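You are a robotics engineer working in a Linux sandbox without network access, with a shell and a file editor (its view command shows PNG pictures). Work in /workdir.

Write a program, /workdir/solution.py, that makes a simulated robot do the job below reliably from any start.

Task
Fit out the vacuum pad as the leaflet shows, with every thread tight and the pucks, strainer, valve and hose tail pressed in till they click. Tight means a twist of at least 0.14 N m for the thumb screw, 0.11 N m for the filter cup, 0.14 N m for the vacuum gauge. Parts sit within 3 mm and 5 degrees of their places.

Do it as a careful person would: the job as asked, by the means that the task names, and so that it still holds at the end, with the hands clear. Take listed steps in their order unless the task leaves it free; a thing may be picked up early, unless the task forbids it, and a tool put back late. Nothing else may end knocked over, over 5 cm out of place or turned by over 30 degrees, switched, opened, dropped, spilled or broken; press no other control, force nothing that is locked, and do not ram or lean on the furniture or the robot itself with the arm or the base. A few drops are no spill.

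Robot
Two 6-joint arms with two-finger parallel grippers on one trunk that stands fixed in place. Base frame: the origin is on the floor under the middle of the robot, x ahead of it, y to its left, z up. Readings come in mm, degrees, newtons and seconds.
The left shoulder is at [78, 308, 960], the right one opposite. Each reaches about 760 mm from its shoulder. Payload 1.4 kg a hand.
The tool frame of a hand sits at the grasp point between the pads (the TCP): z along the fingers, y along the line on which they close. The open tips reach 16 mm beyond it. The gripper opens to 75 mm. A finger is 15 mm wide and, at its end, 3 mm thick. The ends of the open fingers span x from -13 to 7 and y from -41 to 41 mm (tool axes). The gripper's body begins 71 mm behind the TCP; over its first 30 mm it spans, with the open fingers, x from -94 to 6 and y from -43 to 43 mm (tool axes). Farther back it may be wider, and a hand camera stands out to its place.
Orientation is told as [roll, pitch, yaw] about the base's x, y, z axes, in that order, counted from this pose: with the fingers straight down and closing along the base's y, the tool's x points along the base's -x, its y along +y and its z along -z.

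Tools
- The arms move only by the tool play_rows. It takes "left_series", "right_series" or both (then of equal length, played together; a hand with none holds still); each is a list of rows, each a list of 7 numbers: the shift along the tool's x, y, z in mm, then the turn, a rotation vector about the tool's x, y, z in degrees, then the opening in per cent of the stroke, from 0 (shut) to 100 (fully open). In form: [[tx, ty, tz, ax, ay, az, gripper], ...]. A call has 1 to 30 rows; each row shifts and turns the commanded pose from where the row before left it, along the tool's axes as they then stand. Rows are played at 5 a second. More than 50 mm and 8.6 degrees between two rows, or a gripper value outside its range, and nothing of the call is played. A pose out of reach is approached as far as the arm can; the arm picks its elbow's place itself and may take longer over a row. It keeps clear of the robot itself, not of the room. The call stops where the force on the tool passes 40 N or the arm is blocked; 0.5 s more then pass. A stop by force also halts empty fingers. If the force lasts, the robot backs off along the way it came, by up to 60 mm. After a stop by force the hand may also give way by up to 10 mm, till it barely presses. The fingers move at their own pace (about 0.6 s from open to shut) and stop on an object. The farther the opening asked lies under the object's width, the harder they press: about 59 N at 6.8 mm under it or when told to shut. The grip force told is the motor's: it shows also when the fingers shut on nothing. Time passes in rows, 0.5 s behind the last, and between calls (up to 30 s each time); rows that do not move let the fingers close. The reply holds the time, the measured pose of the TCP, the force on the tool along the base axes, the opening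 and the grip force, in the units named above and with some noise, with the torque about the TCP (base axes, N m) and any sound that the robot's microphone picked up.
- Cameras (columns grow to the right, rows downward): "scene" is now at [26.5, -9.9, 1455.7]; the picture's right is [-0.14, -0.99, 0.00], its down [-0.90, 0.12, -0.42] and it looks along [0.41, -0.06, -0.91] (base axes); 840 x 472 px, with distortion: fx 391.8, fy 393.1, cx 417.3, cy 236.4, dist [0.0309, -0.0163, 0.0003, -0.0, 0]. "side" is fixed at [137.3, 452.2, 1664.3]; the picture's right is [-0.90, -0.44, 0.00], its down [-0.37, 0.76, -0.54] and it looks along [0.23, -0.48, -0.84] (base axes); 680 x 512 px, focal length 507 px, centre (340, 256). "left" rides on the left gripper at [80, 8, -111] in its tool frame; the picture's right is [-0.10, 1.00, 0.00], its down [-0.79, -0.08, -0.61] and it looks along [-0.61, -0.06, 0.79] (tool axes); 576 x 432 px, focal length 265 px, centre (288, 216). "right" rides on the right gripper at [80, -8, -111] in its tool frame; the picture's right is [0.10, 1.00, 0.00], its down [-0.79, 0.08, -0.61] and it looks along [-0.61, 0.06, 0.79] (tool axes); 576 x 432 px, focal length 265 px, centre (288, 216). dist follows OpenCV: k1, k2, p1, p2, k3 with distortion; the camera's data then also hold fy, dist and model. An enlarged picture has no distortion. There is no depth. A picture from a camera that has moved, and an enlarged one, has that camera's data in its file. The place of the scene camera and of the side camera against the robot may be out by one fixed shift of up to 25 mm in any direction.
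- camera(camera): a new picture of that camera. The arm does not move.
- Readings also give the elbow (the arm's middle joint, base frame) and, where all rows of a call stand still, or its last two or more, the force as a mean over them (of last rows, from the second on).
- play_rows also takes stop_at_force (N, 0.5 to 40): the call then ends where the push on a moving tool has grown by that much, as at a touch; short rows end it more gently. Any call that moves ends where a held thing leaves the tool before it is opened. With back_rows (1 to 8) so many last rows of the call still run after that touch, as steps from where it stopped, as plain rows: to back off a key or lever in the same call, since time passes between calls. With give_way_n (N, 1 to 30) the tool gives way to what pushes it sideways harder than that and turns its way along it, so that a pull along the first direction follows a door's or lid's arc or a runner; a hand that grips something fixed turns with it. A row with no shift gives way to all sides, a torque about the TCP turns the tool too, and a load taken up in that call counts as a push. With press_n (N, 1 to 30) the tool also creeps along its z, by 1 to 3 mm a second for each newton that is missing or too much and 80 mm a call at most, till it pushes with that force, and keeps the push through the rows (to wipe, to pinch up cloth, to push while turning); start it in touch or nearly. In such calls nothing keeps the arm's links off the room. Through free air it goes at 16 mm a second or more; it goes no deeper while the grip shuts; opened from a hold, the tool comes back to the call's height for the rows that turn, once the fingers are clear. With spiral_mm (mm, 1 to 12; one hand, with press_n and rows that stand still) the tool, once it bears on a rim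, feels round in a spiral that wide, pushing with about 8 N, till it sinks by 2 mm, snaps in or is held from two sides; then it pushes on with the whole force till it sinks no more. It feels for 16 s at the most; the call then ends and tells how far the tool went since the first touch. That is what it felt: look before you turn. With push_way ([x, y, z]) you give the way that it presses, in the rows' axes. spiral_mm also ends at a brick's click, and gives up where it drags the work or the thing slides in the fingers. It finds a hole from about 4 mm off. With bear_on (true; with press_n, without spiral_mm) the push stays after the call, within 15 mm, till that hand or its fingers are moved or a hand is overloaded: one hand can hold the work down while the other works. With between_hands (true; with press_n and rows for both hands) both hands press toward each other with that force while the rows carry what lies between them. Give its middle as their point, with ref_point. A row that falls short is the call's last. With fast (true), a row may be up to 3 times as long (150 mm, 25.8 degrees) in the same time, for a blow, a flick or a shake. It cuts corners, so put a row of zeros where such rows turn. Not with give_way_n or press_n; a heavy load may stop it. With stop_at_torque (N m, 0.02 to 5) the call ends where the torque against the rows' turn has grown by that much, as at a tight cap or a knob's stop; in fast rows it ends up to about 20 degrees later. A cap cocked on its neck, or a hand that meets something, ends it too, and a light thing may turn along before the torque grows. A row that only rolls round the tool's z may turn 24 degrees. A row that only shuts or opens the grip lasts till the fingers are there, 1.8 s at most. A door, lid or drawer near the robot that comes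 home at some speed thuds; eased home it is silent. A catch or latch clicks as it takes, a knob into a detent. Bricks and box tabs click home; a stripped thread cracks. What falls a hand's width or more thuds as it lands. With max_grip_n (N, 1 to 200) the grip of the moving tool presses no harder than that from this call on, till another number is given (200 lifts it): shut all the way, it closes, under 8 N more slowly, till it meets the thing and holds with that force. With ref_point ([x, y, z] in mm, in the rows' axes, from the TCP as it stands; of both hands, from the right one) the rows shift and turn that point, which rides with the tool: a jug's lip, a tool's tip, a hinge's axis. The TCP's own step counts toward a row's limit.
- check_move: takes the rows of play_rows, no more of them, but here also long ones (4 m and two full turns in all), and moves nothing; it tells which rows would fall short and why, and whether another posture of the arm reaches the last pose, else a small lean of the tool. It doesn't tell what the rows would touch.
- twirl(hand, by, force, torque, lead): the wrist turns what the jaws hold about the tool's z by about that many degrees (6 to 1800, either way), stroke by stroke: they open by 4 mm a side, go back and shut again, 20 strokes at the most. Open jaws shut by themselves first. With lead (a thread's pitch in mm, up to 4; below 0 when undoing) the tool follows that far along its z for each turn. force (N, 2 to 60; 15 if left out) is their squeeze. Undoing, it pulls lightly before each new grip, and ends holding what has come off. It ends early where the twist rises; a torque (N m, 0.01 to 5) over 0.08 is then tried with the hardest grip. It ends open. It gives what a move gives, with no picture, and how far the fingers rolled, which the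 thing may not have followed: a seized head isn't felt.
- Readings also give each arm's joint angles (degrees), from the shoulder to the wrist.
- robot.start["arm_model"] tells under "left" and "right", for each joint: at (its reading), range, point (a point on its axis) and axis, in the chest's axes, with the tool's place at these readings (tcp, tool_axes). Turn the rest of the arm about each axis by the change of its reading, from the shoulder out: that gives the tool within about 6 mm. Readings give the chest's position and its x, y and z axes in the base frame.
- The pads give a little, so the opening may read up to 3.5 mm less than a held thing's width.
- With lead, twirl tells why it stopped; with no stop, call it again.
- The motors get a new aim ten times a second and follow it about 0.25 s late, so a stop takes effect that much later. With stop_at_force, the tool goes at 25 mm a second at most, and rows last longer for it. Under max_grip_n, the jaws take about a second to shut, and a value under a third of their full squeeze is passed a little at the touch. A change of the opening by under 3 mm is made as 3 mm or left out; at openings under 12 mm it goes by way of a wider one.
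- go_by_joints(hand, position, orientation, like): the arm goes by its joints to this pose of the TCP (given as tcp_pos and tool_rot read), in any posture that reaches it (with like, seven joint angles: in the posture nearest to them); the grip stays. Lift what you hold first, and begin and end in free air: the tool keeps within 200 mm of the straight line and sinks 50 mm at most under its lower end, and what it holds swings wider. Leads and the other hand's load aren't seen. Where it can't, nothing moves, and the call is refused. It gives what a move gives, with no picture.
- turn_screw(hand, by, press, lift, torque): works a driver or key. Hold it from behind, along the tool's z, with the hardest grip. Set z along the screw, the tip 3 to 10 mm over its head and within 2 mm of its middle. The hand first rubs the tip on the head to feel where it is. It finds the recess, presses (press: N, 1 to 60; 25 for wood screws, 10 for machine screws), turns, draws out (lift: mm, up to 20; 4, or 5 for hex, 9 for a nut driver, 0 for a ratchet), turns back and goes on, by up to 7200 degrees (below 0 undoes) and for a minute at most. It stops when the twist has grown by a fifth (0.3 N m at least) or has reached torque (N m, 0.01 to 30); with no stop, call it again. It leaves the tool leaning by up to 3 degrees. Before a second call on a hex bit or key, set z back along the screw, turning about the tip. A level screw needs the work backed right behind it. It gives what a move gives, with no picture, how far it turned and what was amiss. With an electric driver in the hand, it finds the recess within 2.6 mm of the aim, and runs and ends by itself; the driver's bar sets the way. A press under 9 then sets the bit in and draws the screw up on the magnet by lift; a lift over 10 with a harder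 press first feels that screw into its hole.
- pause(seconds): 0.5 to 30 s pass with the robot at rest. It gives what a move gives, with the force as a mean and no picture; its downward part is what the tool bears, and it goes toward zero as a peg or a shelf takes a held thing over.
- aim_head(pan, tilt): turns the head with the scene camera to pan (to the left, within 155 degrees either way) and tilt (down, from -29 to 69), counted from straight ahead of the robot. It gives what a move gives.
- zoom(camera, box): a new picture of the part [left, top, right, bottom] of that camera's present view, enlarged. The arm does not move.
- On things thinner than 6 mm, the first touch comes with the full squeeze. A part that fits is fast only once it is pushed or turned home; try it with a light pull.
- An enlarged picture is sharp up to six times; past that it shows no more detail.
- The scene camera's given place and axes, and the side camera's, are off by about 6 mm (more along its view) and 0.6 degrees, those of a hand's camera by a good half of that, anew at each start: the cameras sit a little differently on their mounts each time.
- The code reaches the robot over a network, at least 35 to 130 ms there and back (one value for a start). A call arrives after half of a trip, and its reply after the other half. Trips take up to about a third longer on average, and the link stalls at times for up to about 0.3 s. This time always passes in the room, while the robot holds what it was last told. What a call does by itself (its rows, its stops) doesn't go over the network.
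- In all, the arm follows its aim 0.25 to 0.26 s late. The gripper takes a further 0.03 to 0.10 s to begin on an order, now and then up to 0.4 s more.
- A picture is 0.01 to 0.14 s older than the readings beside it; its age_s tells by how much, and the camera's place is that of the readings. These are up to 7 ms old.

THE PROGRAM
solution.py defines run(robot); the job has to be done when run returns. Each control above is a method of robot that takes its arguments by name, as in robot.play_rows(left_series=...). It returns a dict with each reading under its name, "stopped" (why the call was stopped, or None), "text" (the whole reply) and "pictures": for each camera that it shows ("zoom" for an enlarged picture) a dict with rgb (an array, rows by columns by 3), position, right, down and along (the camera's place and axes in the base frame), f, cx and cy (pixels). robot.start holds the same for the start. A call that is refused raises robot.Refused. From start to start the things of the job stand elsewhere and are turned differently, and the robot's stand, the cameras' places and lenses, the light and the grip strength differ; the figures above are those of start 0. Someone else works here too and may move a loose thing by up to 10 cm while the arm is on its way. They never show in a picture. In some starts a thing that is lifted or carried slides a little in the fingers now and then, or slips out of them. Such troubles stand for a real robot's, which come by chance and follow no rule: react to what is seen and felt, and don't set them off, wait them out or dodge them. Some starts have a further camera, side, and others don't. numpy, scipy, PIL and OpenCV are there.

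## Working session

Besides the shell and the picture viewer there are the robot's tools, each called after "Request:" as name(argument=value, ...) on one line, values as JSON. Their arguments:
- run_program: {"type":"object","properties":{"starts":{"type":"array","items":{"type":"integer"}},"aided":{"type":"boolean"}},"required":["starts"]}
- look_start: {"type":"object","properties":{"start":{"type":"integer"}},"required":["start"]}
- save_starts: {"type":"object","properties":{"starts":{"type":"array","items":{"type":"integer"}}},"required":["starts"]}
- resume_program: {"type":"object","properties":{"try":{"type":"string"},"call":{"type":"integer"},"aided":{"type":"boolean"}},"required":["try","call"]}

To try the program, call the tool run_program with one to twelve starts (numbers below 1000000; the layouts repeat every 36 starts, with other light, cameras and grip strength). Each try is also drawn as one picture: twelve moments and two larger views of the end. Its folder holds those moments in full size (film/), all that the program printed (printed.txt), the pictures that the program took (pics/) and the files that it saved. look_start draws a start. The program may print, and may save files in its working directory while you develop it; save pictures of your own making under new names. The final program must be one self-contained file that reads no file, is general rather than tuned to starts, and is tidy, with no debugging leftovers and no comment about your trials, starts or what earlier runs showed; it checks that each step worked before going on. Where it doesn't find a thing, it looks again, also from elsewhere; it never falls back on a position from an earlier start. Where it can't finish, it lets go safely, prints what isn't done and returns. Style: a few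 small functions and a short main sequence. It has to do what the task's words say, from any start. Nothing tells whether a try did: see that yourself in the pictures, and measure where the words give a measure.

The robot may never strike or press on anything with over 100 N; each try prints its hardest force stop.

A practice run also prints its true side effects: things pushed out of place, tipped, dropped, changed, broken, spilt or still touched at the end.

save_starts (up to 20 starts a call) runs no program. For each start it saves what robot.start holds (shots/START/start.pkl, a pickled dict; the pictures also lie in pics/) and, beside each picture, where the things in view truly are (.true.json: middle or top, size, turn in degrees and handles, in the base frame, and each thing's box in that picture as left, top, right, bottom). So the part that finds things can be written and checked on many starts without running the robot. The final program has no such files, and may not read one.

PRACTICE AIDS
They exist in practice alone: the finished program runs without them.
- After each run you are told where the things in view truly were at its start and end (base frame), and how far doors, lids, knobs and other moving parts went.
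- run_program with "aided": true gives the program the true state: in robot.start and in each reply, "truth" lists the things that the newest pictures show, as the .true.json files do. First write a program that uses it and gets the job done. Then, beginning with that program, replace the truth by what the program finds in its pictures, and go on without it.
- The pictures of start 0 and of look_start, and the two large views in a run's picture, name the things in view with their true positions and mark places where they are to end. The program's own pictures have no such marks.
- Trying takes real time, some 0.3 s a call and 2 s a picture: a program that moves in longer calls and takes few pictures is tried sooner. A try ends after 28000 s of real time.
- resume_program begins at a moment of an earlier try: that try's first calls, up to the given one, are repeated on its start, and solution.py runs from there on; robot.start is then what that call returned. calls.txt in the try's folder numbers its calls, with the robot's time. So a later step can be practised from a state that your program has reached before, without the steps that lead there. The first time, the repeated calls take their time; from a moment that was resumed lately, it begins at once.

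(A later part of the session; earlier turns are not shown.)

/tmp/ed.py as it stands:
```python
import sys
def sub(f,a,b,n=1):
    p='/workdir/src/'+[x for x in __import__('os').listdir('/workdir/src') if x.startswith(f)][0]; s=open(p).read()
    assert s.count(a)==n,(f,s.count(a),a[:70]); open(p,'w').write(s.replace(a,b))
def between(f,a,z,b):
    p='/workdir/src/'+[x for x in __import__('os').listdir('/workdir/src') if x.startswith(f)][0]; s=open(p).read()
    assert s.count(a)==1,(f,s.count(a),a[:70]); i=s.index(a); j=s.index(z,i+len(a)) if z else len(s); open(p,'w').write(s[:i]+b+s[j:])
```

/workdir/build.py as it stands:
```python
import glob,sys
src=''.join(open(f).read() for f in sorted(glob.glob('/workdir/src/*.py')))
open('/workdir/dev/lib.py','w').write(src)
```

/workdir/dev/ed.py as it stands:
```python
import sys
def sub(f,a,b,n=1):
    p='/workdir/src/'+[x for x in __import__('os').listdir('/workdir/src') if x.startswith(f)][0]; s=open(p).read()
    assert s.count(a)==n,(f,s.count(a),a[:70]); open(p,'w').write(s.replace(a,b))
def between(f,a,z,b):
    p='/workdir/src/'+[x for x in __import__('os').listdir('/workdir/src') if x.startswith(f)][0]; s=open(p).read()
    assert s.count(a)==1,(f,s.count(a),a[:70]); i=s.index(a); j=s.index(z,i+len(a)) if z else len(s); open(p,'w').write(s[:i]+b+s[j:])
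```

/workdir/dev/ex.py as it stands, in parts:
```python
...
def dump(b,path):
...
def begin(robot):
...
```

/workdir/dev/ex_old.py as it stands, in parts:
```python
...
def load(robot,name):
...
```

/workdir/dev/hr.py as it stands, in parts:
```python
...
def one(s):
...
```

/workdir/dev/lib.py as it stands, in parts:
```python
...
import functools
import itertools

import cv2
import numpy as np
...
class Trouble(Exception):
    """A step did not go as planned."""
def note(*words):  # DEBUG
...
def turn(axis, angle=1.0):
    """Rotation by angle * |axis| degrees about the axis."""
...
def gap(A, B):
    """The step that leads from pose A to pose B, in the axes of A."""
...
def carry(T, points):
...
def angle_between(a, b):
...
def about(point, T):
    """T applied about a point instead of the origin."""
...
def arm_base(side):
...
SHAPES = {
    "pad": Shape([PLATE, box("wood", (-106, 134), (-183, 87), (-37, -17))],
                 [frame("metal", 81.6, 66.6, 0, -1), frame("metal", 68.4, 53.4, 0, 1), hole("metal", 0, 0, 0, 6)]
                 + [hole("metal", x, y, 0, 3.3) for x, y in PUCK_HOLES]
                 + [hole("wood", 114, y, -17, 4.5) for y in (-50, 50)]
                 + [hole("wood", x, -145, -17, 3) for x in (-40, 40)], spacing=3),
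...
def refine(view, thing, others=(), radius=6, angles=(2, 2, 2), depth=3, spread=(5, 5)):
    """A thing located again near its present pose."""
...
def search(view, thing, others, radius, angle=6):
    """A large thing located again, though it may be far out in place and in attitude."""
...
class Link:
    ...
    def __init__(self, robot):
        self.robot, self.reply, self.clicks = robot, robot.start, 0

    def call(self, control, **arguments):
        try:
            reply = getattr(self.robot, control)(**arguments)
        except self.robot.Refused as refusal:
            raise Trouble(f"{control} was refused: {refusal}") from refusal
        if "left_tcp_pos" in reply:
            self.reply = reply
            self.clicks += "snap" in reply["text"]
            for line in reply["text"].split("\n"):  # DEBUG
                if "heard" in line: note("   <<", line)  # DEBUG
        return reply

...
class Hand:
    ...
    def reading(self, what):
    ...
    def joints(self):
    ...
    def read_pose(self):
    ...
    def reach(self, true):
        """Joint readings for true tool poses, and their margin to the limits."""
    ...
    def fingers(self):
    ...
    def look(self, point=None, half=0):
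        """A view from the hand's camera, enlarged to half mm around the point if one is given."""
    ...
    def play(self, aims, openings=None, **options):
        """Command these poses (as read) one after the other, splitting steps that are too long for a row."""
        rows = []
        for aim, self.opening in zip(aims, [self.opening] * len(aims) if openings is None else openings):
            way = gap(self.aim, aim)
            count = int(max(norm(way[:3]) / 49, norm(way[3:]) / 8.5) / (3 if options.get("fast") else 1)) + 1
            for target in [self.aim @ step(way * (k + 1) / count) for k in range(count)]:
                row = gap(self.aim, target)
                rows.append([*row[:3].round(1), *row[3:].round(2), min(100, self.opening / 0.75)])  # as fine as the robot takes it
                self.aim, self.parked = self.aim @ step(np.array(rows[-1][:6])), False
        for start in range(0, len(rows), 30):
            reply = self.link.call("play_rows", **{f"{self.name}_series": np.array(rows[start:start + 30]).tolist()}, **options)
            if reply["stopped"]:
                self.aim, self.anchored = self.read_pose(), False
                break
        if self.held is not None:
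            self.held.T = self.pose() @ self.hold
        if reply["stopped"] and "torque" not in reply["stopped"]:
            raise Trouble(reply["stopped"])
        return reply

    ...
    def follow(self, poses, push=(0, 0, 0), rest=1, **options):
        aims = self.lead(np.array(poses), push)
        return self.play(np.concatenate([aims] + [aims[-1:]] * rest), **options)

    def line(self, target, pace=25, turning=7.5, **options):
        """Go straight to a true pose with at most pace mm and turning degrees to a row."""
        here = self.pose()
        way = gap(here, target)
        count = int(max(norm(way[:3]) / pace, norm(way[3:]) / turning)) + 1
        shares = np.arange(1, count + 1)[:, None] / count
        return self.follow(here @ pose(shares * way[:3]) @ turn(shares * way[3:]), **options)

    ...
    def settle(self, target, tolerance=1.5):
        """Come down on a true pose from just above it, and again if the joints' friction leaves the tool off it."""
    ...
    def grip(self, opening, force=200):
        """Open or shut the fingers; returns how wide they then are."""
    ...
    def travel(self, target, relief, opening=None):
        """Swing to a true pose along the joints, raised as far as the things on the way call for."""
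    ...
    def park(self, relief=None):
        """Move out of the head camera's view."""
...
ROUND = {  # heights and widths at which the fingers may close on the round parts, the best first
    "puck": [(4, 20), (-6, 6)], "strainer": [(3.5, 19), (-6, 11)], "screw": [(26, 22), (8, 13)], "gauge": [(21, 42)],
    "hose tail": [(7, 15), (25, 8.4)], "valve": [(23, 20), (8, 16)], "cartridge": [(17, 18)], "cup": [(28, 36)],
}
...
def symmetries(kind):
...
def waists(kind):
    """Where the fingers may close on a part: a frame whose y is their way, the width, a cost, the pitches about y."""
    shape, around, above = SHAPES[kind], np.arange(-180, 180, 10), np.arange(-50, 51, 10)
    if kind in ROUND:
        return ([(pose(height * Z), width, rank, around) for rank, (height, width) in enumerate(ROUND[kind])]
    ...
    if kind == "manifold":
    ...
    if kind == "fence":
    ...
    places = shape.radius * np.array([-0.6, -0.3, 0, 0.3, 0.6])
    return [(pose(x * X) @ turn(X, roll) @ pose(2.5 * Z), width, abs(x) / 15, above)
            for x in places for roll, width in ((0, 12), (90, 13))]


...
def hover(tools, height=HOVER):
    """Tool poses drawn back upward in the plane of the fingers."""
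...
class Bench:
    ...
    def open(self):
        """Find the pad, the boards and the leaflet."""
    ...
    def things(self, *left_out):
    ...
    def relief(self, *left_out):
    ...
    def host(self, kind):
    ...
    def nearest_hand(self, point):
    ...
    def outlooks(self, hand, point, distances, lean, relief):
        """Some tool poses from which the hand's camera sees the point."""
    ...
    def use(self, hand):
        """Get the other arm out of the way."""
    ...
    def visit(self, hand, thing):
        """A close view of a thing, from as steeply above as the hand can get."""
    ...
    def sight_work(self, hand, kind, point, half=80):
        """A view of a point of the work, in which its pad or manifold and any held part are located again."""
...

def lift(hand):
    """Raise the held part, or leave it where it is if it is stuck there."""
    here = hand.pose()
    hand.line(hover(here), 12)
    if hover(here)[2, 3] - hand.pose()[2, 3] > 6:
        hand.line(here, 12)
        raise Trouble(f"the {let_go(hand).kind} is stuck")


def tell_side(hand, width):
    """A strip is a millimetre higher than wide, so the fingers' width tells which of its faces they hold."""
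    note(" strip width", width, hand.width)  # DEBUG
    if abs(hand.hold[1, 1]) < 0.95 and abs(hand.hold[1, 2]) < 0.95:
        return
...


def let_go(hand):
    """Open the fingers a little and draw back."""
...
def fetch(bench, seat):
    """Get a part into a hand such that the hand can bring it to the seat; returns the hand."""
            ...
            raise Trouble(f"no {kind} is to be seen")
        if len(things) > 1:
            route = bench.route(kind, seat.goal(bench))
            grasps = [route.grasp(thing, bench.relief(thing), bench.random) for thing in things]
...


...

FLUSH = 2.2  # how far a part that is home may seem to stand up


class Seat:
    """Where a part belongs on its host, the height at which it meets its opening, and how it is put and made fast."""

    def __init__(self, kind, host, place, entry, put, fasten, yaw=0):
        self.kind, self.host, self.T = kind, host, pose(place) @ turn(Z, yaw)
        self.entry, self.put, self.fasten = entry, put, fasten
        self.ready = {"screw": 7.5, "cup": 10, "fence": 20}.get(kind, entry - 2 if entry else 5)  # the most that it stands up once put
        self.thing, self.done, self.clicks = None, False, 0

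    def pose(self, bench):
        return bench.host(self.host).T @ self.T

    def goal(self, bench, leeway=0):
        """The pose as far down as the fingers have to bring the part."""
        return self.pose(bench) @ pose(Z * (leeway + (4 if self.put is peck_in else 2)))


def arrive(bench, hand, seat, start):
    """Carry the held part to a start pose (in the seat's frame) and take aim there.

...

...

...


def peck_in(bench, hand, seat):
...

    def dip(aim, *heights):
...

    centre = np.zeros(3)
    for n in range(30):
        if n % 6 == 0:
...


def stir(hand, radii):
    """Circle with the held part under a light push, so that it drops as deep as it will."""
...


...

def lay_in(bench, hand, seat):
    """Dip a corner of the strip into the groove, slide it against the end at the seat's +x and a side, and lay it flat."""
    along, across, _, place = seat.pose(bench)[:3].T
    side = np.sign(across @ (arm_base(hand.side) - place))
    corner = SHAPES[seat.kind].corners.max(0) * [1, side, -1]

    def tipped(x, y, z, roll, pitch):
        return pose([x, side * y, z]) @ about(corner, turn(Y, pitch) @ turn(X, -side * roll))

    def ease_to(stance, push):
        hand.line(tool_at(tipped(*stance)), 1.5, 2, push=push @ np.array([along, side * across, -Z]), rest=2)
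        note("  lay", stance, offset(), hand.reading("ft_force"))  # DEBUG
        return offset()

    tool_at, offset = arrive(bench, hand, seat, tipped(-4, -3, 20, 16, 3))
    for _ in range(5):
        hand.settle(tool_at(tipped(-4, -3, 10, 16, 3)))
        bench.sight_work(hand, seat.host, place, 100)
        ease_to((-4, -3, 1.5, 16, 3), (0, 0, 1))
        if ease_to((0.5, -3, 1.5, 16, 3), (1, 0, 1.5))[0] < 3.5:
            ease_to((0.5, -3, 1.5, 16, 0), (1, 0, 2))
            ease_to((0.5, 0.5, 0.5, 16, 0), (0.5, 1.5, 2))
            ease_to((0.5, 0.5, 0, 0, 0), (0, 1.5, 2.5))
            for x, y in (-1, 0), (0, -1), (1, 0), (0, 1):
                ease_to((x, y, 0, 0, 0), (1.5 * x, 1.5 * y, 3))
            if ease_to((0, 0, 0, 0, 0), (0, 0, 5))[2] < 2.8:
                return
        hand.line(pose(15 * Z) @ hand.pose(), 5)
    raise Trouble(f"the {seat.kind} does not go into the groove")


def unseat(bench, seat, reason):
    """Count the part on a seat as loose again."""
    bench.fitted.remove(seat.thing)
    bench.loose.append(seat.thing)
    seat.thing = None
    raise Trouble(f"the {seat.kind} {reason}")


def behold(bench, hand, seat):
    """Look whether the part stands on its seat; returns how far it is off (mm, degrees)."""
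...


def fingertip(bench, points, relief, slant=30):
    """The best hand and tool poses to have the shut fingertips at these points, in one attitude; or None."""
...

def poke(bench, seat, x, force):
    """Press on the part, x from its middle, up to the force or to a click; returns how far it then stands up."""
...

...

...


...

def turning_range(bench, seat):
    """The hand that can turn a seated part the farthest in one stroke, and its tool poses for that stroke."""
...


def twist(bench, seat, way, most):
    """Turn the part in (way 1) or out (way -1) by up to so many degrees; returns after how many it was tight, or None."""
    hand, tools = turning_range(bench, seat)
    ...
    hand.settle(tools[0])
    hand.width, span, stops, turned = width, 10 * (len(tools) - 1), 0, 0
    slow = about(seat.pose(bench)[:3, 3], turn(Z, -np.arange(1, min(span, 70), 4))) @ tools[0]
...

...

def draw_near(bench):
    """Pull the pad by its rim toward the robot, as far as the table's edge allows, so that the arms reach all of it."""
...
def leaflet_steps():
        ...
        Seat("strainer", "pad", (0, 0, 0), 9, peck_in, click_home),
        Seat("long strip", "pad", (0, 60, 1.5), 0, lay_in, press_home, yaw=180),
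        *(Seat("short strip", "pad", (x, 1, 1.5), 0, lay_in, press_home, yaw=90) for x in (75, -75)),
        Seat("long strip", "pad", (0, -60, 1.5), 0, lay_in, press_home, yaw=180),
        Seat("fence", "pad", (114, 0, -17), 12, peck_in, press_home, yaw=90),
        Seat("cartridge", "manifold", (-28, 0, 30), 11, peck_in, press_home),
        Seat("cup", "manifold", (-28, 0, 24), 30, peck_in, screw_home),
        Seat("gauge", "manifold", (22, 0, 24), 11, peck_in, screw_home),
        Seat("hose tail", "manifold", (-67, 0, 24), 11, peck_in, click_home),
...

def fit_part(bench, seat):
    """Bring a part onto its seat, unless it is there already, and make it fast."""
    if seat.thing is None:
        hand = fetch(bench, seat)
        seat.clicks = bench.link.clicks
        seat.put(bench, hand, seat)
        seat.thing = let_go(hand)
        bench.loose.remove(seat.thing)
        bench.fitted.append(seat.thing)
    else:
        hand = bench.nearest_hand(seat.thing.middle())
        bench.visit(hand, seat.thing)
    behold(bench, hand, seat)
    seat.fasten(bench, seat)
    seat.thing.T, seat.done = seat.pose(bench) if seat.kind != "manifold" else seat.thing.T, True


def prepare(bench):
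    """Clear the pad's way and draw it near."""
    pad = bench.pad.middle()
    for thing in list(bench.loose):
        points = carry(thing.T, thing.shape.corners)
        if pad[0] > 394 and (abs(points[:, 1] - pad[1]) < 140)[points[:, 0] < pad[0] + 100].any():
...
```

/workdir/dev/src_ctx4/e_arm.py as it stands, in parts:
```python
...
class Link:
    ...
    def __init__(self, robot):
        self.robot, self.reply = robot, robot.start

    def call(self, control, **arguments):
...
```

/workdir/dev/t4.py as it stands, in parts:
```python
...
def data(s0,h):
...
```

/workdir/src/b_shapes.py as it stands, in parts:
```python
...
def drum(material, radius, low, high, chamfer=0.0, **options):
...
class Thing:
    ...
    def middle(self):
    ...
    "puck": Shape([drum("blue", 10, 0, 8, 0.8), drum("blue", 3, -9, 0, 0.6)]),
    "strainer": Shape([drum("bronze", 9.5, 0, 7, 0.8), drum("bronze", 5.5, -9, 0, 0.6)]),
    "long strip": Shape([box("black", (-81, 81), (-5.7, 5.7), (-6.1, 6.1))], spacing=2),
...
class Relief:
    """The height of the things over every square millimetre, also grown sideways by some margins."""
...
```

```bash
cd /workdir && for s in 8 7 4 0; do echo "-- $s"; grep -E "stands (puck|strainer|fence|cartr|hose|valve)" runs/041_start$s/log.txt | sed 's/stands //' | tr '\n' ';'; echo; grep -E "=====|peck|sank" runs/041_start$s/log.txt | sed -E 's/ +/ /g; s/ peck \[[^]]*\] \[ ?[^ ]+ [^ ]+ ([^ ]+) ?\] .*/\1/; s/ sank \[ ?[^ ]+ [^ ]+ ([^ ]+) .*/S\1/; s/===== ([0-9]+) ([a-z]+).*/|\1\2:/' | tr '\n' ' ' | sed 's/|/\n/g' | grep -E ": ." | cut -c1-260; done
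```

```text
-- 8
puck -0.53;puck 0.02;puck 1.22;puck 0.82;strainer 0.79;fence -0.02;fence 0.19;cartridge 1.01;hose tail 1.32;valve 1.14;
1screw: -0.5 -5.1 S7.8 
2screw: -5.1 S4.8 
3puck: -0.4 -3.2 -0.8 -0.8 -0.9 0.3 0. 0.2 -0.4 0.2 0.5 0.4 -0.5 -0.3 -3.1 0.5 -0.2 0.5 0.8 0.8 -2.8 0.9 0.9 0.7 0.4 -2.8 0.9 0.7 0.8 0.9 -2.6 0.2 -2.5 -2.7 -2.8 -2.5 -0.1 -2.8 -2.7 -0.1 -3. -2.8 -2.8 -0. 0. 0.1 -0.2 -2.7 0.2 0.2 -2.5 -0.4 0.4 0.2 0.3 -2.4 0.3
4puck: -0.3 -0.3 -0.4 -0.6 -0.5 -0.5 -0.9 -0.5 -0.6 -0.6 -0.1 -0.5 -0.5 -0.4 -0.3 -0.4 -0.6 -0.4 -0.5 -0.6 -0.7 -0.4 -0.4 -0.4 -0.6 -0.6 -0.5 -0.7 -0.4 -0.8 -1.2 -6. S2.9 
5puck: -5.4 S3.6 
6puck: -0.5 -5.3 S2.2 
7strainer: -2. -1.5 -3. S1.2 
12fence: -6.8 S0.4 
13cartridge: -4.8 S1.2 
14cup: -6.5 S19. 
15gauge: -0. -5.5 S5.3 
16hose: -5.2 S2. 
17valve: -5.2 S2.8 
-- 7
puck -0.4;puck -1.45;puck 0.52;puck 0.26;strainer 2.65;strainer 2.48;strainer 2.45;strainer 2.83;strainer 2.71;strainer 2.46;strainer 2.78;strainer 2.8;strainer 2.83;fence -1.05;fence -0.44;cartridge 2.04;hose tail 2.01;valve 2.33;valve 1.88;
1screw: -5.8 S5.4 
2screw: -6. S5.9 
3puck: 1.3 1.4 1.4 0.4 -3.2 1. -3.5 1.1 1. 1.1 1.1 0.9 0.7 1.6 1.5 1.3 1.4 1.2 1.2 -3.1 1.1 1.2 1.1 1. 1.4 0.5 1.2 -2.8 1.3 1.3 -5.2 S1.8 
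4puck: -0.3 0.6 0.7 -6. S2.4 
5puck: 0.1 0.3 -0. -0.1 -0.1 0.1 -0. -0.3 -5.2 S3.3 
6puck: -1.7 -3.9 S4.1 
7strainer: -1.2 -1.2 -2.2 -1.5 -2.1 -1.6 -1.6 -2.3 -1.4 -3. S1.1 -6.5 S1.9 -6.4 S1.3 
12fence: -10.7 S2.5 
13cartridge: -3.1 S1.6 
14cup: -6.1 S20. 
15gauge: -5.7 S5.2 
16hose: -0.3 -0.1 -0.4 -0.3 -0.1 0.1 -0.1 -0.3 0. 0.1 -1.1 -0.1 -0.1 -0.2 -0.2 -5.5 S1.6 
17valve: 0.7 0.5 0.5 0.6 0.5 0.9 0.9 -2.6 S4.2 
-- 4
puck -1.18;puck 0.03;puck 1.82;puck 0.52;strainer 0.61;fence 1.51;fence 0.85;cartridge 0.77;hose tail 1.22;valve -0.77;
1screw: -6.7 S4.9 
2screw: -6.1 S5.1 
3puck: -3.9 -3.7 -0.8 -3.9 -3.8 0.1 0.3 -3.4 -3.5 0.4 0.6 -3.7 -3.7 0. 0. -3.9 -0.9 -0. 0.6 0.5 -3.5 0.4 0.5 0.4 -0.4 -3.3 0.4 0.5 0.6 0.8 -3.9 S3.5 
4puck: 0.1 -4.7 S2.2 
5puck: -5.4 S2.7 
6puck: 0.3 -6.9 S1.9 
7strainer: -5.1 S1.3 
12fence: 0.8 -7.1 S1.4 
13cartridge: -5.7 S0.4 
14cup: -6.2 S20.2 
15gauge: -5.3 S5.5 
16hose: -6.1 S1.7 
17valve: -4.4 S2.3 
-- 0
puck -1.09;puck 0.05;puck -1.43;puck 0.48;strainer 0.57;cartridge 0.31;hose tail 1.64;
1screw: -4.2 S6.6 
2screw: -5.1 S5. 
3puck: 0.5 0.3 0.9 0.5 0.3 0.6 0.2 -1.8 0.4 -2.5 0.4 -6.8 S2.6 
4puck: 0.4 0.4 -2.3 -1.4 -3.4 S2.9 
5puck: 0.1 1.1 1.4 0.2 -5.1 S3.4 
6puck: -5.9 S2.4 
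7strainer: -0.3 -0.5 -0.4 -0. -0.7 -0.3 -1. -0.6 -0.6 -1.4 -0.7 -1.2 -0.5 -0.6 -1.2 -0.6 -0.4 -3. S2.8 
13cartridge: -3.9 S3.4 
14cup: -4.9 S19.9 
15gauge: -4.3 -4.2 -4.2 -4.1 -4.6 1.5 1.6 1.6 1.6 -4.2 -3.8 -4. -4. -4.2 -4.1 -4.3 1.5 -4.2 1.7 1.7 1.8 1.7 1.1 1.7 1.9 2. 2. -3.9 -3.7 2. 
16hose: -5.5 S2. 
17valve: -0.6 -0.6 -0.7 -0.5 -0.6 -0.7 -0.7 -0.6 -0.4 -0.6 -0.7 -0.6 -0.3 -0. -0. -0.1 0.2 -0.2 0.3 0.6 0.3 0.5 0.3 0.3 0.4 0.2 0.4 0.5 0.1 0.4 
```

```bash
cd /workdir && for s in 4 8; do awk '/===== 3 /,/===== 4 /' runs/041_start$s/log.txt | grep -vE "settle|rest/free" | sed -E 's/ +/ /g' | cut -c1-130 | head -32; done
```

```text
===== 3 puck 1629.7
 #64 survey
 #65 inspect
 seen puck 0.85 [-0.3 -0.1 0.1] 0.03
take puck left 2.6 tilt 0.03 20.0 36.0
 #66 hover
 seen puck 0.82 [0.7 0.5 0.1] 0.11
 grip 19.2 [ 0.6 1.1 -0.4 0.4 0.3 -0.1]
 held 0.8 [-0.6 0.7 0.1 -0. -0. -0. ]
arrive puck 0.44 tilt 0.3
 work pad 0.79 [-0.5 -0.2 -0.8 -0.1 0. 0.1]
 held 0.83 [-0.1 0.1 0.3 -0. -0. 0. ]
 #67 aim
 dry [-0.5 1.5 12.6 -0.2 0.1 0.1]
 work pad 0.77 [-0.1 0. 0.3 -0.1 0.1 0. ]
 held 0.83 [-0.1 0.1 0.2 -0. -0. 0. ]
 #68 aim
 peck [0. 0.] [-0. 0. -3.9] 3.7
 peck [-0.4 0.3] [ 0.1 0.9 -3.7] 4.3
 peck [ 0.1 -0.7] [ 0.9 -0.8 -0.8] 5.3
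 peck [0.5 0.7] [ 0.6 0.3 -3.9] 4.4
 peck [-1. -0.2] [-0.5 0.2 -3.8] 3.7
 peck [ 0.9 -0.6] [ 1.6 -1.8 0.1] 5.3
 dry [ 0.4 -0.4 13.5 -0.2 0. 0. ]
 work pad 0.76 [ 0.4 0.4 -0.1 -0. 0. 0. ]
 held 0.83 [-0.1 0.1 0.2 -0. -0. 0. ]
 #69 aim
 peck [-0.3 1.2] [-2. 2.1 0.3] 4.8
 peck [-0.6 -1.2] [-0.7 -0.7 -3.4] 4.3
 peck [1.3 0.5] [ 0.4 0.6 -3.5] 4.0
 peck [-1.4 0.6] [-1.8 1.2 0.4] 5.3
 peck [ 0.7 -1.4] [ 1.2 -2.5 0.6] 3.8
===== 3 puck 1351.1
 #37 inspect
 seen puck 0.83 [ 0.6 -0.9 0.1] 0.03
take puck left 2.49 tilt 0.03 20.0 36.0
 #38 hover
 seen puck 0.81 [0.5 1.1 0.1] 0.11
 grip 19.0 [0.1 0. 0.1 0. 0. 0. ]
 held 0.85 [ 0.1 1.3 0.4 -0. -0. -0. ]
arrive puck 0.51 tilt 0.13
 work pad 0.81 [ 0.1 2.1 -0.9 -0.2 -0.1 0.2]
 held 0.84 [-0.1 0.1 0.3 -0. -0. -0. ]
 #39 aim
 dry [-3.4 -0.1 12.9 -0.1 0. -0.2]
 work pad 0.79 [-0. 0.3 -0.1 -0.1 0. 0.1]
 held 0.83 [-0.1 0.1 0.2 -0. -0. 0. ]
 #40 aim
 peck [0. 0.] [ 0.9 -0.9 -0.4] 4.0
 peck [-0.4 0.3] [ 0.2 0.1 -3.2] 3.3
 peck [ 0.1 -0.7] [ 0.3 -1.2 -0.8] 5.2
 peck [0.5 0.7] [ 0.6 -1.1 -0.8] 4.6
 peck [-1. -0.2] [ 0. -1.5 -0.9] 4.0
 peck [ 0.9 -0.6] [ 2.5 -1.7 0.3] 4.0
 dry [ 0.3 1.2 11.5 0.1 0.1 -0.2]
 work pad 0.78 [-0.2 -0.4 0.2 0. -0. -0. ]
 held 0.82 [-0.1 0.1 0.2 -0. -0. 0. ]
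 #41 aim
 peck [-0.3 1.2] [ 0.5 -0.5 0. ] 4.2
 peck [-0.6 -1.2] [ 1.7 -2.7 0.2] 4.7
 peck [1.3 0.5] [ 1.5 -0.1 -0.4] 4.3
 peck [-1.4 0.6] [-1.7 1.3 0.2] 5.2
 peck [ 0.7 -1.4] [ 1.4 -3.2 0.5] 5.4
 peck [0.5 1.6] [-1.7 1.6 0.4] 5.4
```

```bash
cd /workdir && cat > dev/z1.py <<'E'
import sys,glob; sys.path.insert(0,'/workdir/dev')
from ex import *
for s in 4,8,7,0:
  for f in sorted(glob.glob(f'/workdir/runs/041_start{s}/sh/*aim.pkl')):
    d=pickle.load(open(f,'rb'))
    k,T=d['things'][1]
    if k in('puck','gauge','strainer','valve'):
        F=d['others'][0][1]; F2=d['others'][1][1]; F[:3,3]=(F[:3,3]+F2[:3,3])/2
        tip=(inv(T)@F@[0,0,16,1])[:3]; r=(k,round(tip[2],1),round(angle_between(F[:3,2],-T[:3,2])))
        if r[0]!=globals().get('last',[0])[0] or abs(r[1]-last[1])>.6: print(s,f[-11:-8],r,end='; ')
        last=r
  print()
E
OMP_NUM_THREADS=1 python3 dev/z1.py; python3 sh.py 470 041_start4: 67c 68c 041_start7: 41c 42c 041_start0: 180c 183c 041_start8: 39c 40c
```

```text
4 067 ('puck', np.float64(-3.0), 0); 4 076 ('puck', np.float64(-3.2), 0); 4 081 ('puck', np.float64(0.9), 0); 4 086 ('puck', np.float64(1.9), 20); 4 096 ('strainer', np.float64(1.5), 10); 4 185 ('gauge', np.float64(7.1), 10); 4 212 ('valve', np.float64(11.8), 0); 
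8 039 ('puck', np.float64(-3.8), 0); 8 057 ('puck', np.float64(-0.4), 10); 8 062 ('puck', np.float64(1.4), 38); 8 086 ('puck', np.float64(4.0), 35); 8 092 ('strainer', np.float64(1.2), 0); 8 186 ('gauge', np.float64(8.7), 0); 8 187 ('gauge', np.float64(9.4), 1); 8 211 ('valve', np.float64(12.9), 10); 
7 041 ('puck', np.float64(-4.0), 7); 7 050 ('puck', np.float64(1.6), 0); 7 068 ('puck', np.float64(1.8), 53); 7 073 ('strainer', np.float64(2.2), 0); 7 147 ('gauge', np.float64(12.4), 0); 7 148 ('gauge', np.float64(13.1), 0); 7 184 ('valve', np.float64(20.6), 30); 
0 058 ('puck', np.float64(-0.0), 10); 0 064 ('puck', np.float64(0.3), 0); 0 069 ('puck', np.float64(-0.6), 0); 0 074 ('puck', np.float64(0.3), 10); 0 081 ('strainer', np.float64(0.9), 30); 0 166 ('gauge', np.float64(10.1), 20); 0 180 ('valve', np.float64(17.1), 36); 
```

View /workdir/pics/m.png

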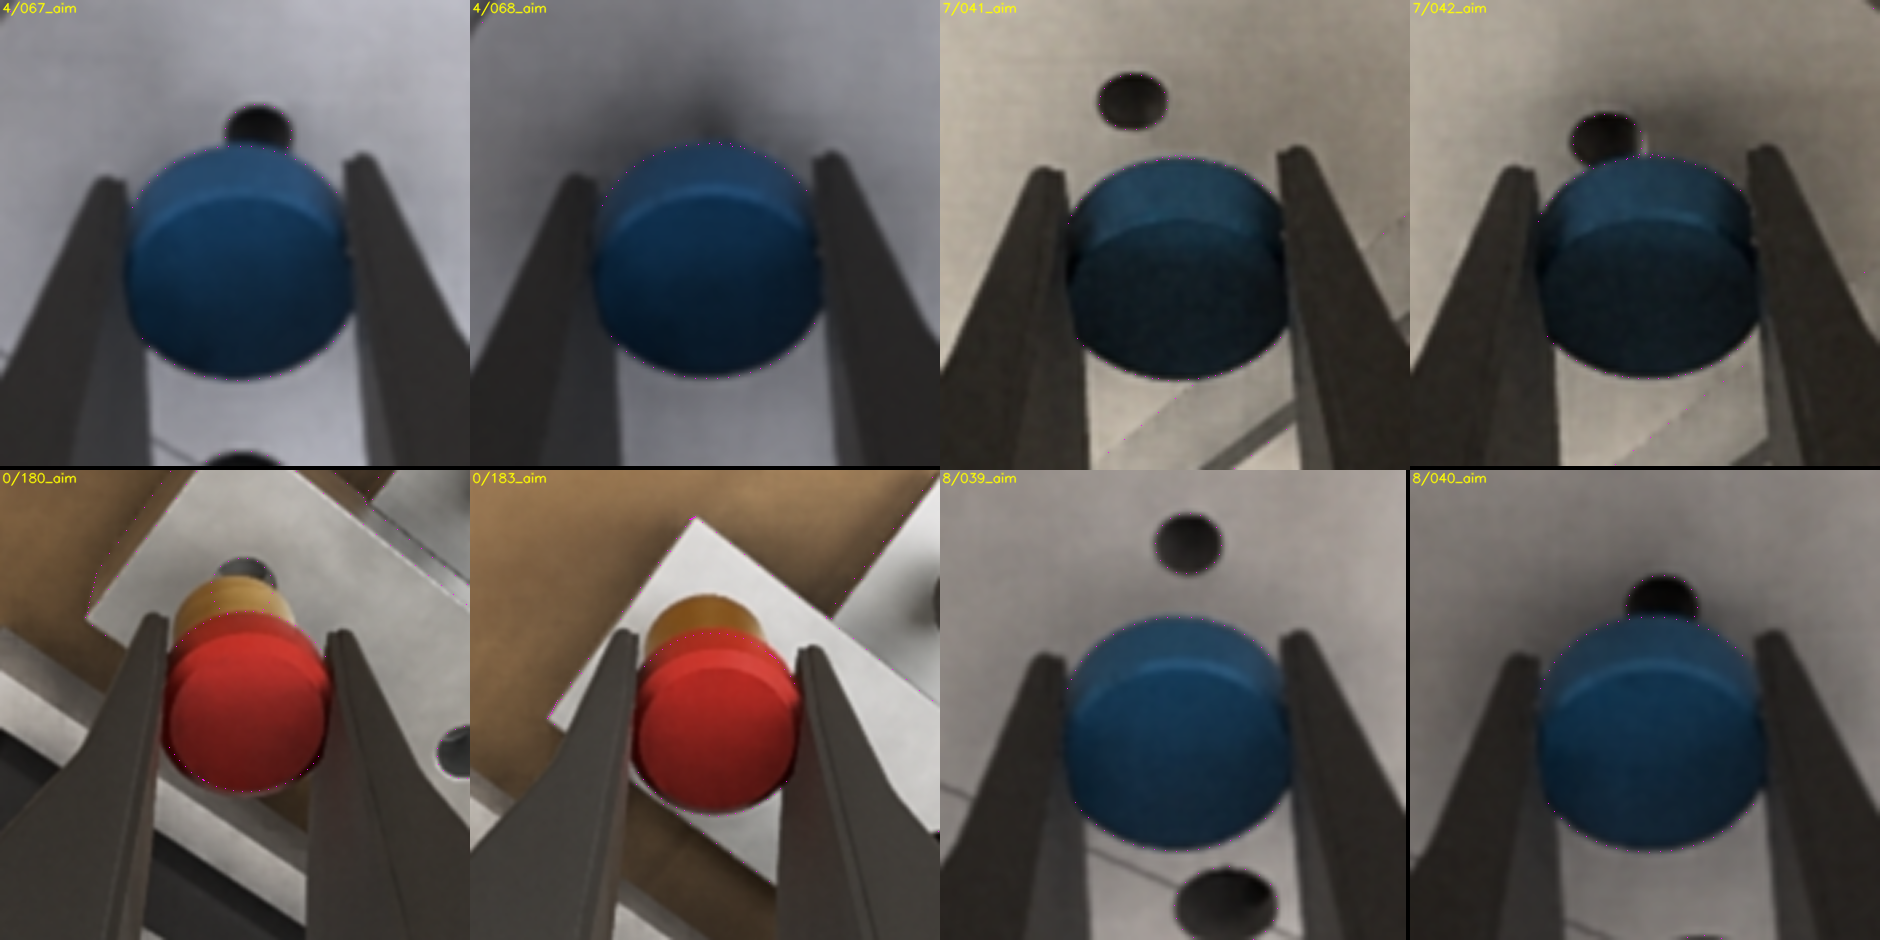

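```bash
cd /workdir && cp -r src dev/src_ctx7 && cat > dev/a1.py <<'E'
from ed import *
sub('b_','drum("bronze", 9.5, 0, 7, 0.8), drum("bronze", 5.5, -9, 0, 0.6)','drum("bronze", 9.5, 0, 8, 0.8), drum("bronze", 5.5, -8, 0, 0.6)')
sub('f_','"strainer": [(3.5, 19), (-6, 11)]','"strainer": [(4, 19), (-5, 11)]')
sub('f_','turn(X, roll) @ pose(2.5 * Z)','turn(X, roll) @ pose(3.5 * Z)')
sub('e_','self.robot, self.reply, self.clicks = robot, robot.start, 0','self.robot, self.reply = robot, robot.start\n        self.clicked = False  # whether a part was heard to snap in, and not to pop out again')
sub('e_','self.clicks += "snap" in reply["text"]','self.clicked = ("snap" in reply["text"] or self.clicked) and not re.search(r"\\bpop\\b", reply["text"])')
sub('a_','import itertools\n','import itertools\nimport re\n')
sub('e_','''        if reply["stopped"] and "torque" not in reply["stopped"]:
            raise Trouble(reply["stopped"])
        return reply''','''        if reply["stopped"]:
            raise Trouble(reply["stopped"])''')
sub('e_','return self.play(np.concatenate','self.play(np.concatenate')
sub('e_','return self.follow(here @','self.follow(here @')
between('h_','def lift(hand):','def tell_side','''def lift(hand):
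    """Raise the held part, or leave it where it is if a thread holds it there."""
    here = hand.pose()
    hand.line(hover(here, 14), 7)
    note(" lifted", (hand.pose() - here)[2, 3], hand.reading("ft_force"))  # DEBUG
    if hand.held.kind in SLIP_GRIP and (hand.pose() - here)[2, 3] < 4:
        hand.line(here, 7)
        raise Trouble(f"the {let_go(hand).kind} is stuck")
    hand.line(hover(here), 12)


''')
between('h_','FLUSH = 2.2','def arrive','''class Seat:
    """Where a part belongs on its host, the height at which it meets its opening, and how it is put and made fast."""

    def __init__(self, kind, host, place, entry, put, fasten, yaw=0):
        self.kind, self.host, self.T = kind, host, pose(place) @ turn(Z, yaw)
        self.entry, self.put, self.fasten = entry, put, fasten
        self.ready = {"screw": 8, "cup": 10, "fence": 20}.get(kind, entry - 1.5 if entry else 5)  # the most that it stands up once put
        self.thing, self.done, self.redo = None, False, False

    def pose(self, bench):
        return bench.host(self.host).T @ self.T

    def goal(self, bench, leeway=0):
        """The pose as far down as the fingers have to bring the part."""
        return self.pose(bench) @ pose(Z * (leeway + 2))


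''')
between('h_','    centre = np.zeros(3)\n    for n in range(30):','def stir','''    centre, landings = np.zeros(3), [-1.1, -1.1]
    for n in range(24):
        if n % 6 == 0:
            centre -= dip(pose(centre), 13, 13, 10, 7, 4) * [0.6, 0.6, 0]
            note("  dry", offset())  # DEBUG
            bench.sight_work(hand, seat.host, seat.pose(bench)[:3, 3], max(80, hand.held.shape.radius + 20))
        twist = np.sin(2.1 * n) * min(1, n / 6) * (seat.kind == "fence")
        aim = pose(centre + carry(turn(Z, 137.5 * n), (0.5 + n // 12 * 0.4) * np.sqrt(n % 12) * X)) @ turn(Z, twist)
        rim = sorted(landings)[-2]
        landings.append(dip(aim, 10, 10, 7, 4, 1, -2, -5)[2])
        note("  peck", aim[:2, 3] - centre[:2], offset()[:3] - seat.entry * Z, hand.reading("ft_force")[2])  # DEBUG
        if landings[-1] < rim - 1.6 and dip(aim, -7, -9)[2] < rim - 3.4:
            note("  sank", offset(), hand.reading("ft_force")[2])  # DEBUG
            hand.line(pose(-min(offset()[2] - 5, 25) * Z * (seat.kind == "cup")) @ hand.pose(), 3)
            stir(hand, (0, 2, 4, 5, 2, 0) if seat.fasten is screw_home else (0,))
            note("  down", offset(), hand.reading("ft_force")[2])  # DEBUG
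            return
    raise Trouble(f"the {seat.kind} does not find its hole")


''')
between('h_','def lay_in','def behold','''def lay_in(bench, hand, seat):
    """Dip a corner of the strip into the groove, slide it against an end and a side, and lay it flat.

    Heights count from where it comes to rest on the plate's rim, to which the seat's y points."""
    tool_at, offset = arrive(bench, hand, seat, pose(20 * Z))
    axes, place, slope = seat.pose(bench)[:3, :3], seat.pose(bench)[:3, 3], 3 if seat.kind == "long strip" else 7
    ways = np.where(np.array([(tool_at(np.eye(4))[:3, 3] - place) @ axes[:, 0], (arm_base(hand.side) - place) @ axes[:, 1], 1]) < 0, -1, 1)

    def stance(x, y, z, roll=0, pitch=0):
        corner = SHAPES[seat.kind].corners.max(0) * ways * [1, 1, -1]
        return tool_at(pose([x, y, z + level] * ways) @ about(corner, turn(Y, ways[0] * pitch) @ turn(X, -ways[1] * roll)))

    def ease_to(push, *where):
        hand.line(stance(*where), 1.5, 2, push=axes @ (push * ways * [1, 1, -1]), rest=2)
        note("  lay", where, np.append(offset()[:3] * ways - level * Z, offset()[3:]), hand.reading("ft_force"))  # DEBUG
        return offset()[:3] * ways - level * Z

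    for _ in range(4):
        level = 0
        hand.settle(stance(0, 0, 19))
        bench.sight_work(hand, seat.host, place, 100)
        hand.line(stance(0, 14.5 * ways[1], 16), 6)
        level = np.clip(ease_to((0, 0, 3), 0, 14.5 * ways[1], 4)[2] - 5, -2.5, 4)
        hand.line(stance(0, 14.5 * ways[1], 16), 6, rest=0)
        hand.settle(stance(-4, -3, 7, 16, slope))
        ease_to((0, 0, 1), -4, -3, 1.5, 16, slope)
        if ease_to((2, 0, 1), 0.5, -3, 1.5, 16, slope)[0] < 5:
            ease_to((1.5, 0, 2), 0.5, -3, 1.5, 16)
            ease_to((0.5, 1.5, 2), 0.5, 0.5, 0.5, 16)
            ease_to((0, 1.5, 2.5), 0.5, 0.5, 0)
            for x, y in (-1, 0), (0, -1), (1, 0), (0, 1):
                ease_to((1.5 * x, 1.5 * y, 3), x, y, 0)
            if ease_to((0, 0, 4), 0, 0, 0)[2] < 2.5:
                return
        hand.line(pose(18 * Z) @ hand.pose(), 5)
        ways[0] *= -1
    raise Trouble(f"the {seat.kind} does not go into the groove")


def adopt(bench, seat, thing):
    """Count a loose part as standing on the seat."""
    bench.loose.remove(thing)
    bench.fitted.append(thing)
    seat.thing = thing


def unseat(bench, seat, reason):
    """Count the part on a seat as loose again, to be put anew."""
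    bench.fitted.remove(seat.thing)
    bench.loose.append(seat.thing)
    seat.thing, seat.redo = None, True
    raise Trouble(f"the {seat.kind} {reason}")


''')
between('h_','def poke(bench','def turning_range','''def poke(bench, seat, spots, force):
    """Press on spots (in the seat's frame), up to the force or to a click; returns by how much each lies higher."""
    place, before = seat.pose(bench), bench.pad.T
    hand, tools = fingertip(bench, carry(place, np.array(spots)), bench.relief(seat.thing))
    bench.use(hand)
    hand.travel(pose(35 * Z) @ tools[0], bench.relief(), 0)
    bench.sight_work(hand, seat.host, place[:3, 3], max(80, seat.thing.shape.radius + 20))
    rise, rises = np.clip(gap(seat.pose(bench), seat.thing.T)[2], 0, 12), []

    def press(push):
        hand.follow([pose((hand.pose() - tool)[2, 3] * Z) @ tool], -push * Z, rest=2)
        note("  poke", push, hand.reading("ft_force"), hand.pose()[:3, 3] - tool[:3, 3])  # DEBUG

    for tool in bench.pad.T @ inv(before) @ tools:
        hand.line(pose((rise + 22) * Z) @ tool, rest=0)
        hand.settle(pose((rise + 6) * Z) @ tool)
        hand.line(pose((rise - 3) * Z) @ tool, 1.5)
        for push in np.linspace(0, force, int(force / 4) + 1)[1:]:
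            if not bench.link.clicked:
                press(push)
        press(4)
        rises.append((hand.pose() - tool)[2, 3])
        hand.line(pose((rise + 22) * Z) @ tool, rest=0)
    hand.line(pose(35 * Z) @ tool)
    hand.grip(50)
    note("stands", seat.kind, np.array(rises))  # DEBUG
    return np.array(rises)


def top_spots(seat):
    """Where to press on a part: its middle, or both ends of a long one."""
    length, _, top = seat.thing.shape.corners.max(0)
    return [(0, 0, top)] if seat.kind in ROUND else [(length - 15, 0, top), (15 - length, 0, top)]


def rest_home(bench, seat):
    off = gap(seat.pose(bench), seat.thing.T)
    if norm(off[:3]) > 2.6 or norm(off[3:]) > 3:
        unseat(bench, seat, "does not lie right")


def click_home(bench, seat):
    for _ in range(3):
        if not bench.link.clicked:
            poke(bench, seat, top_spots(seat), 33)
    if not bench.link.clicked:
        unseat(bench, seat, "does not click home")


def press_home(bench, seat):
    for _ in range(2):
        if abs(poke(bench, seat, top_spots(seat), 20)).max() < 3.2:
            return
    unseat(bench, seat, "does not go down")


def bed_home(bench, seat):
    """Press on both ends of a strip, and tell their heights against the plate beside it."""
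    for _ in range(2):
        first, plate, last = poke(bench, seat, np.insert(top_spots(seat), 1, (0, -20, -1.5), 0), 8)
        if max(first, last) - plate < 2.6:
            return
    unseat(bench, seat, "does not go down")


SLIP_GRIP = {"screw": 45, "gauge": 24, "cup": 24}  # newtons, at which the fingers slip before the thread suffers
TIGHT = 0.24  # N m, as read with the wrist's friction in it


''')
between('h_','    hand.width, span, stops, turned','def draw_near','''    hand.width, span, tight, turned = width, 10 * (len(tools) - 1), 0, 0
    short = about(seat.pose(bench)[:3, 3], turn(Z, -np.arange(1, min(span, 50), 6))) @ tools[0]
    note("strokes", hand.name, span, way)  # DEBUG
    while turned < most and tight < 2:
        reached = norm(gap(hand.pose(), tools)[:, 3:], axis=1).argmin()
        hand.play([hand.aim], [width + 9])
        hand.follow(np.vstack([tools[reached::-2], tools[:1]]), fast=True)
        hand.grip(0, SLIP_GRIP[seat.kind] * (1 if way > 0 else 1.4))
        hand.follow(short if tight else tools[::2], -2.5 * Z * (way > 0), rest=0, fast=True)
        turned += 0 if tight else span
        tight = tight + 1 if way > 0 and hand.reading("ft_torque")[2] > TIGHT else 0
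        note("  stroke", bench.link.reply["time"], hand.reading("grip_width"), gap(tools[0], hand.pose()), hand.reading("ft_torque")[2], tight)  # DEBUG
    let_go(hand)
    return turned, tight == 2, hand


def screw_home(bench, seat):
    """Turn the part in till it is tight, and out again if it got tight before it was down."""
    turned, tight, hand = twist(bench, seat, 1, 3200)
    if not tight:
        unseat(bench, seat, "does not get tight")
    if behold(bench, hand, seat)[2] > 2.2 and turned < 800:
        twist(bench, seat, -1, turned + 200)
        raise Trouble(f"the {seat.kind} got tight before it was down")


''')
sub('h_','returns after how many it was tight, or None."""','returns how far, whether it got tight, and the hand."""')
between('i_','        Seat("long strip", "pad", (0, 60','        Seat("fence"','''        *(Seat("long strip", "pad", (0, 60 * way, 1.5), 0, lay_in, bed_home, yaw=90 - 90 * way) for way in (1, -1)),
        *(Seat("short strip", "pad", (75 * way, 0, 1.5), 0, lay_in, bed_home, yaw=-90 * way) for way in (1, -1)),
''')
sub('i_','(22, 0, 24), 11,','(22, 0, 26.2), 8.8,')
between('i_','def fit_part','def prepare','''def fit_part(bench, seat):
    """Bring a part onto its seat, unless it is there already, and make it fast."""
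    for thing in list(bench.loose):
        off = gap(seat.pose(bench) @ symmetries(seat.kind), thing.T)
        if thing.kind == seat.kind and not (seat.thing or seat.redo) and (abs(off) < [3, 3, seat.ready, 6, 6, 9]).all(1).any():
            adopt(bench, seat, thing)
    if seat.thing is None:
        seat.redo = False
        hand = fetch(bench, seat)
        bench.link.clicked = False
        seat.put(bench, hand, seat)
        adopt(bench, seat, let_go(hand))
    else:
        hand = bench.nearest_hand(seat.thing.middle())
        bench.visit(hand, seat.thing)
    behold(bench, hand, seat)
    seat.fasten(bench, seat)
    seat.thing.T = seat.thing.T if seat.kind == "manifold" else seat.pose(bench)
    seat.done, bench.link.clicked = True, False


''')
sub('h_','''        if len(things) > 1:
            route''','''        things = [thing for thing in things if norm(thing.middle() - seat.pose(bench)[:3, 3]) < 25 + thing.shape.radius / 2] or things
        if len(things) > 1:
            route''')
E
cd dev && python3 a1.py && cd .. && python3 build.py && grep -h "heard" runs/041*/log.txt runs/03*/log.txt | sed -E 's/[0-9.]+/N/g' | sort | uniq -c; sed -n 1,60p dev/hr.py
```

```text
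      3    << heard: pop
     36    << heard: snap
# perception harness over the tours
import sys; sys.path.insert(0,'/workdir/dev')
from w4 import *
import multiprocessing as mp, io
NAMES={'manifold':'manifold block','fence':'wooden fence','puck':'support puck','long strip':'long seal strip','short strip':'short seal strip','screw':'thumb screw','strainer':'bronze strainer','cartridge':'filter cartridge','cup':'filter cup'}
STARTS=[1,2,3,4,6,9,10,16,22,23]
def cases(s):
    b=undump(f'/workdir/dev/ck/t{s}.pkl')
    for n,(k,v,F) in enumerate(pickle.load(open(f'/workdir/dev/ck/tour{s}.pkl','rb'))):
        v.rgb=v.rgb.astype(np.float32); t=b.loose[k]
        o=[Thing('finger',T,FINGERS[w]) for T,w in zip(F,(1,-1))]+[x for x in b.things(t,b.leaflet) if norm(x.middle()-t.middle())<x.shape.radius+t.shape.radius+15]
        yield b,n,k,t,v,o
def one(s):
    res=[]; LOG[0]=io.StringIO()
    for b,n,k,t,v,o in cases(s):
        if KINDS and t.kind not in KINDS: continue
        t0=time.process_time(); r=recognise(v,t,o,b.relief(t)); tr=[x for x in placed(b,s) if x[0]==NAMES.get(t.kind)]
        tr=min(tr,key=lambda x:norm(x[1]-t.middle())) if tr else None
        res.append(dict(s=s,n=n,k=k,kind=t.kind,T=r.T,q=r.quality,mid=r.middle(),tilt=angle_between(r.T[:3,2],Z),tr=tr,head=t.middle(),htilt=angle_between(t.T[:3,2],Z),slant=angle_between(v.eye-r.middle(),Z),log=LOG[0].getvalue().split('\n')[-2],t=time.process_time()-t0))
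    return res
def judge(res,show=True):
    bad=[]
    for r in res:
        k=r['kind']; fold=lambda a: min(a%90,90-a%90) if 'strip' in k else min(a,180-a) if k=='cartridge' else a
        mate=[x for x in res if x['s']==r['s'] and x['k']==r['k'] and x is not r]
        if r['tr']: d=r['mid']-r['tr'][1]; dt=fold(r['tilt'])-fold(r['tr'][3])
        elif mate: d=r['mid']-mate[0]['mid']; dt=r['tilt']-mate[0]['tilt']
        else: d=np.zeros(3); dt=0
        r['ok']=norm(d[:2])<9 and abs(d[2])<3 and abs(dt)<6
        if not r['ok'] or r['q']<PARTS[k].sure-0.15:
            bad.append(r)
            if show: print(r['s'],r['n'],k,'q%.2f sl%d tilt%d(%s,h%d)'%(r['q'],r['slant'],r['tilt'],r['tr'] and int(r['tr'][3]),r['htilt']),d,r['log'][10:26])
    print('bad',len(bad),'of',len(res),'time %.1f'%np.mean([r['t'] for r in res]))
    for k in PARTS:
        q=[r['q'] for r in res if r['kind']==k and r['ok']]
        if q: print(k[:7],len(q),np.percentile(q,[0,20,50]).round(2).tolist(),end='; ')
    print()
    return bad
def show(pairs,size=310):
    res=pickle.load(open('/workdir/dev/ck/hr.pkl','rb')); ims=[]; lab=[]
    for s in dict.fromkeys(p[0] for p in pairs):
        for b,n,k,t,v,o in cases(s):
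            if (s,n) in pairs:
                r=[r for r in res if r['s']==s and r['n']==n][0]; th=Thing(t.kind,r['T']); ims.append(overlay(v,[th],o,crop=(th.middle(),th.shape.radius+12),up=size)); lab.append(f"{s}/{n} {t.kind} {r['q']:.2f} {r['tilt']:.0f}")
    sheet(ims,1900//size,labels=lab)
KINDS=[a.replace('_',' ') for a in sys.argv[1:]]
if __name__=='__main__':
    with mp.Pool(2) as p: res=sum(p.map(one,STARTS,1),[])
    bad=judge(res)
    if KINDS: res+=[r for r in pickle.load(open('/workdir/dev/ck/hr.pkl','rb')) if r['kind'] not in KINDS]
    pickle.dump(res,open('/workdir/dev/ck/hr.pkl','wb'))
```

```bash
cd /workdir && cat > solution.py <<'E'
import sys; sys.path.insert(0,'/workdir/dev')
from ex import *
@safe
def run(robot):
    b=begin(robot); data={}
    relief=Relief(b.things(),b.table+75)
    for h,bd,od in zip(b.hands,b.boards,b.boards[::-1]):
        b.use(h); rows=[]
        for fx,count,off in (b.pad,14,0),(bd,18,0),(od,5,90*h.side*-1):
            pt=fx.middle()+15*Z+off*Y
            poses=b.outlooks(h,pt,(150,240),55,relief)
            if len(poses)<count: continue
            q=h.reach(poses)[0]*[2,1,1,1,1.5,0.6]; ch=[0]
            while len(ch)<count: ch.append(np.min([norm(q-q[k],axis=1) for k in ch],0).argmax())
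            ch=sorted(ch,key=lambda k:q[k][5])
            for T in poses[ch]:
                try: h.travel(T,relief)
                except Trouble as e: note(e); continue
                v=h.look(); s=refine(v,Thing(fx.kind,fx.T),h.fingers(),14,2,6,(10,10))
                rows.append((fx.kind,h.read_pose(),fx.T@inv(s.T)@v.C,s.quality,np.array(h.joints()),s.T,v.C))
        data[h.name]=dict(first=h.sightings,errors=h.errors,rows=rows,mount=h.mount)
        h.park(relief)
    pickle.dump((data,b.pad.T,[x.T for x in b.boards]),open('cal.pkl','wb')); dump(b,'b.pkl')
E
```

```text
(no output)
```

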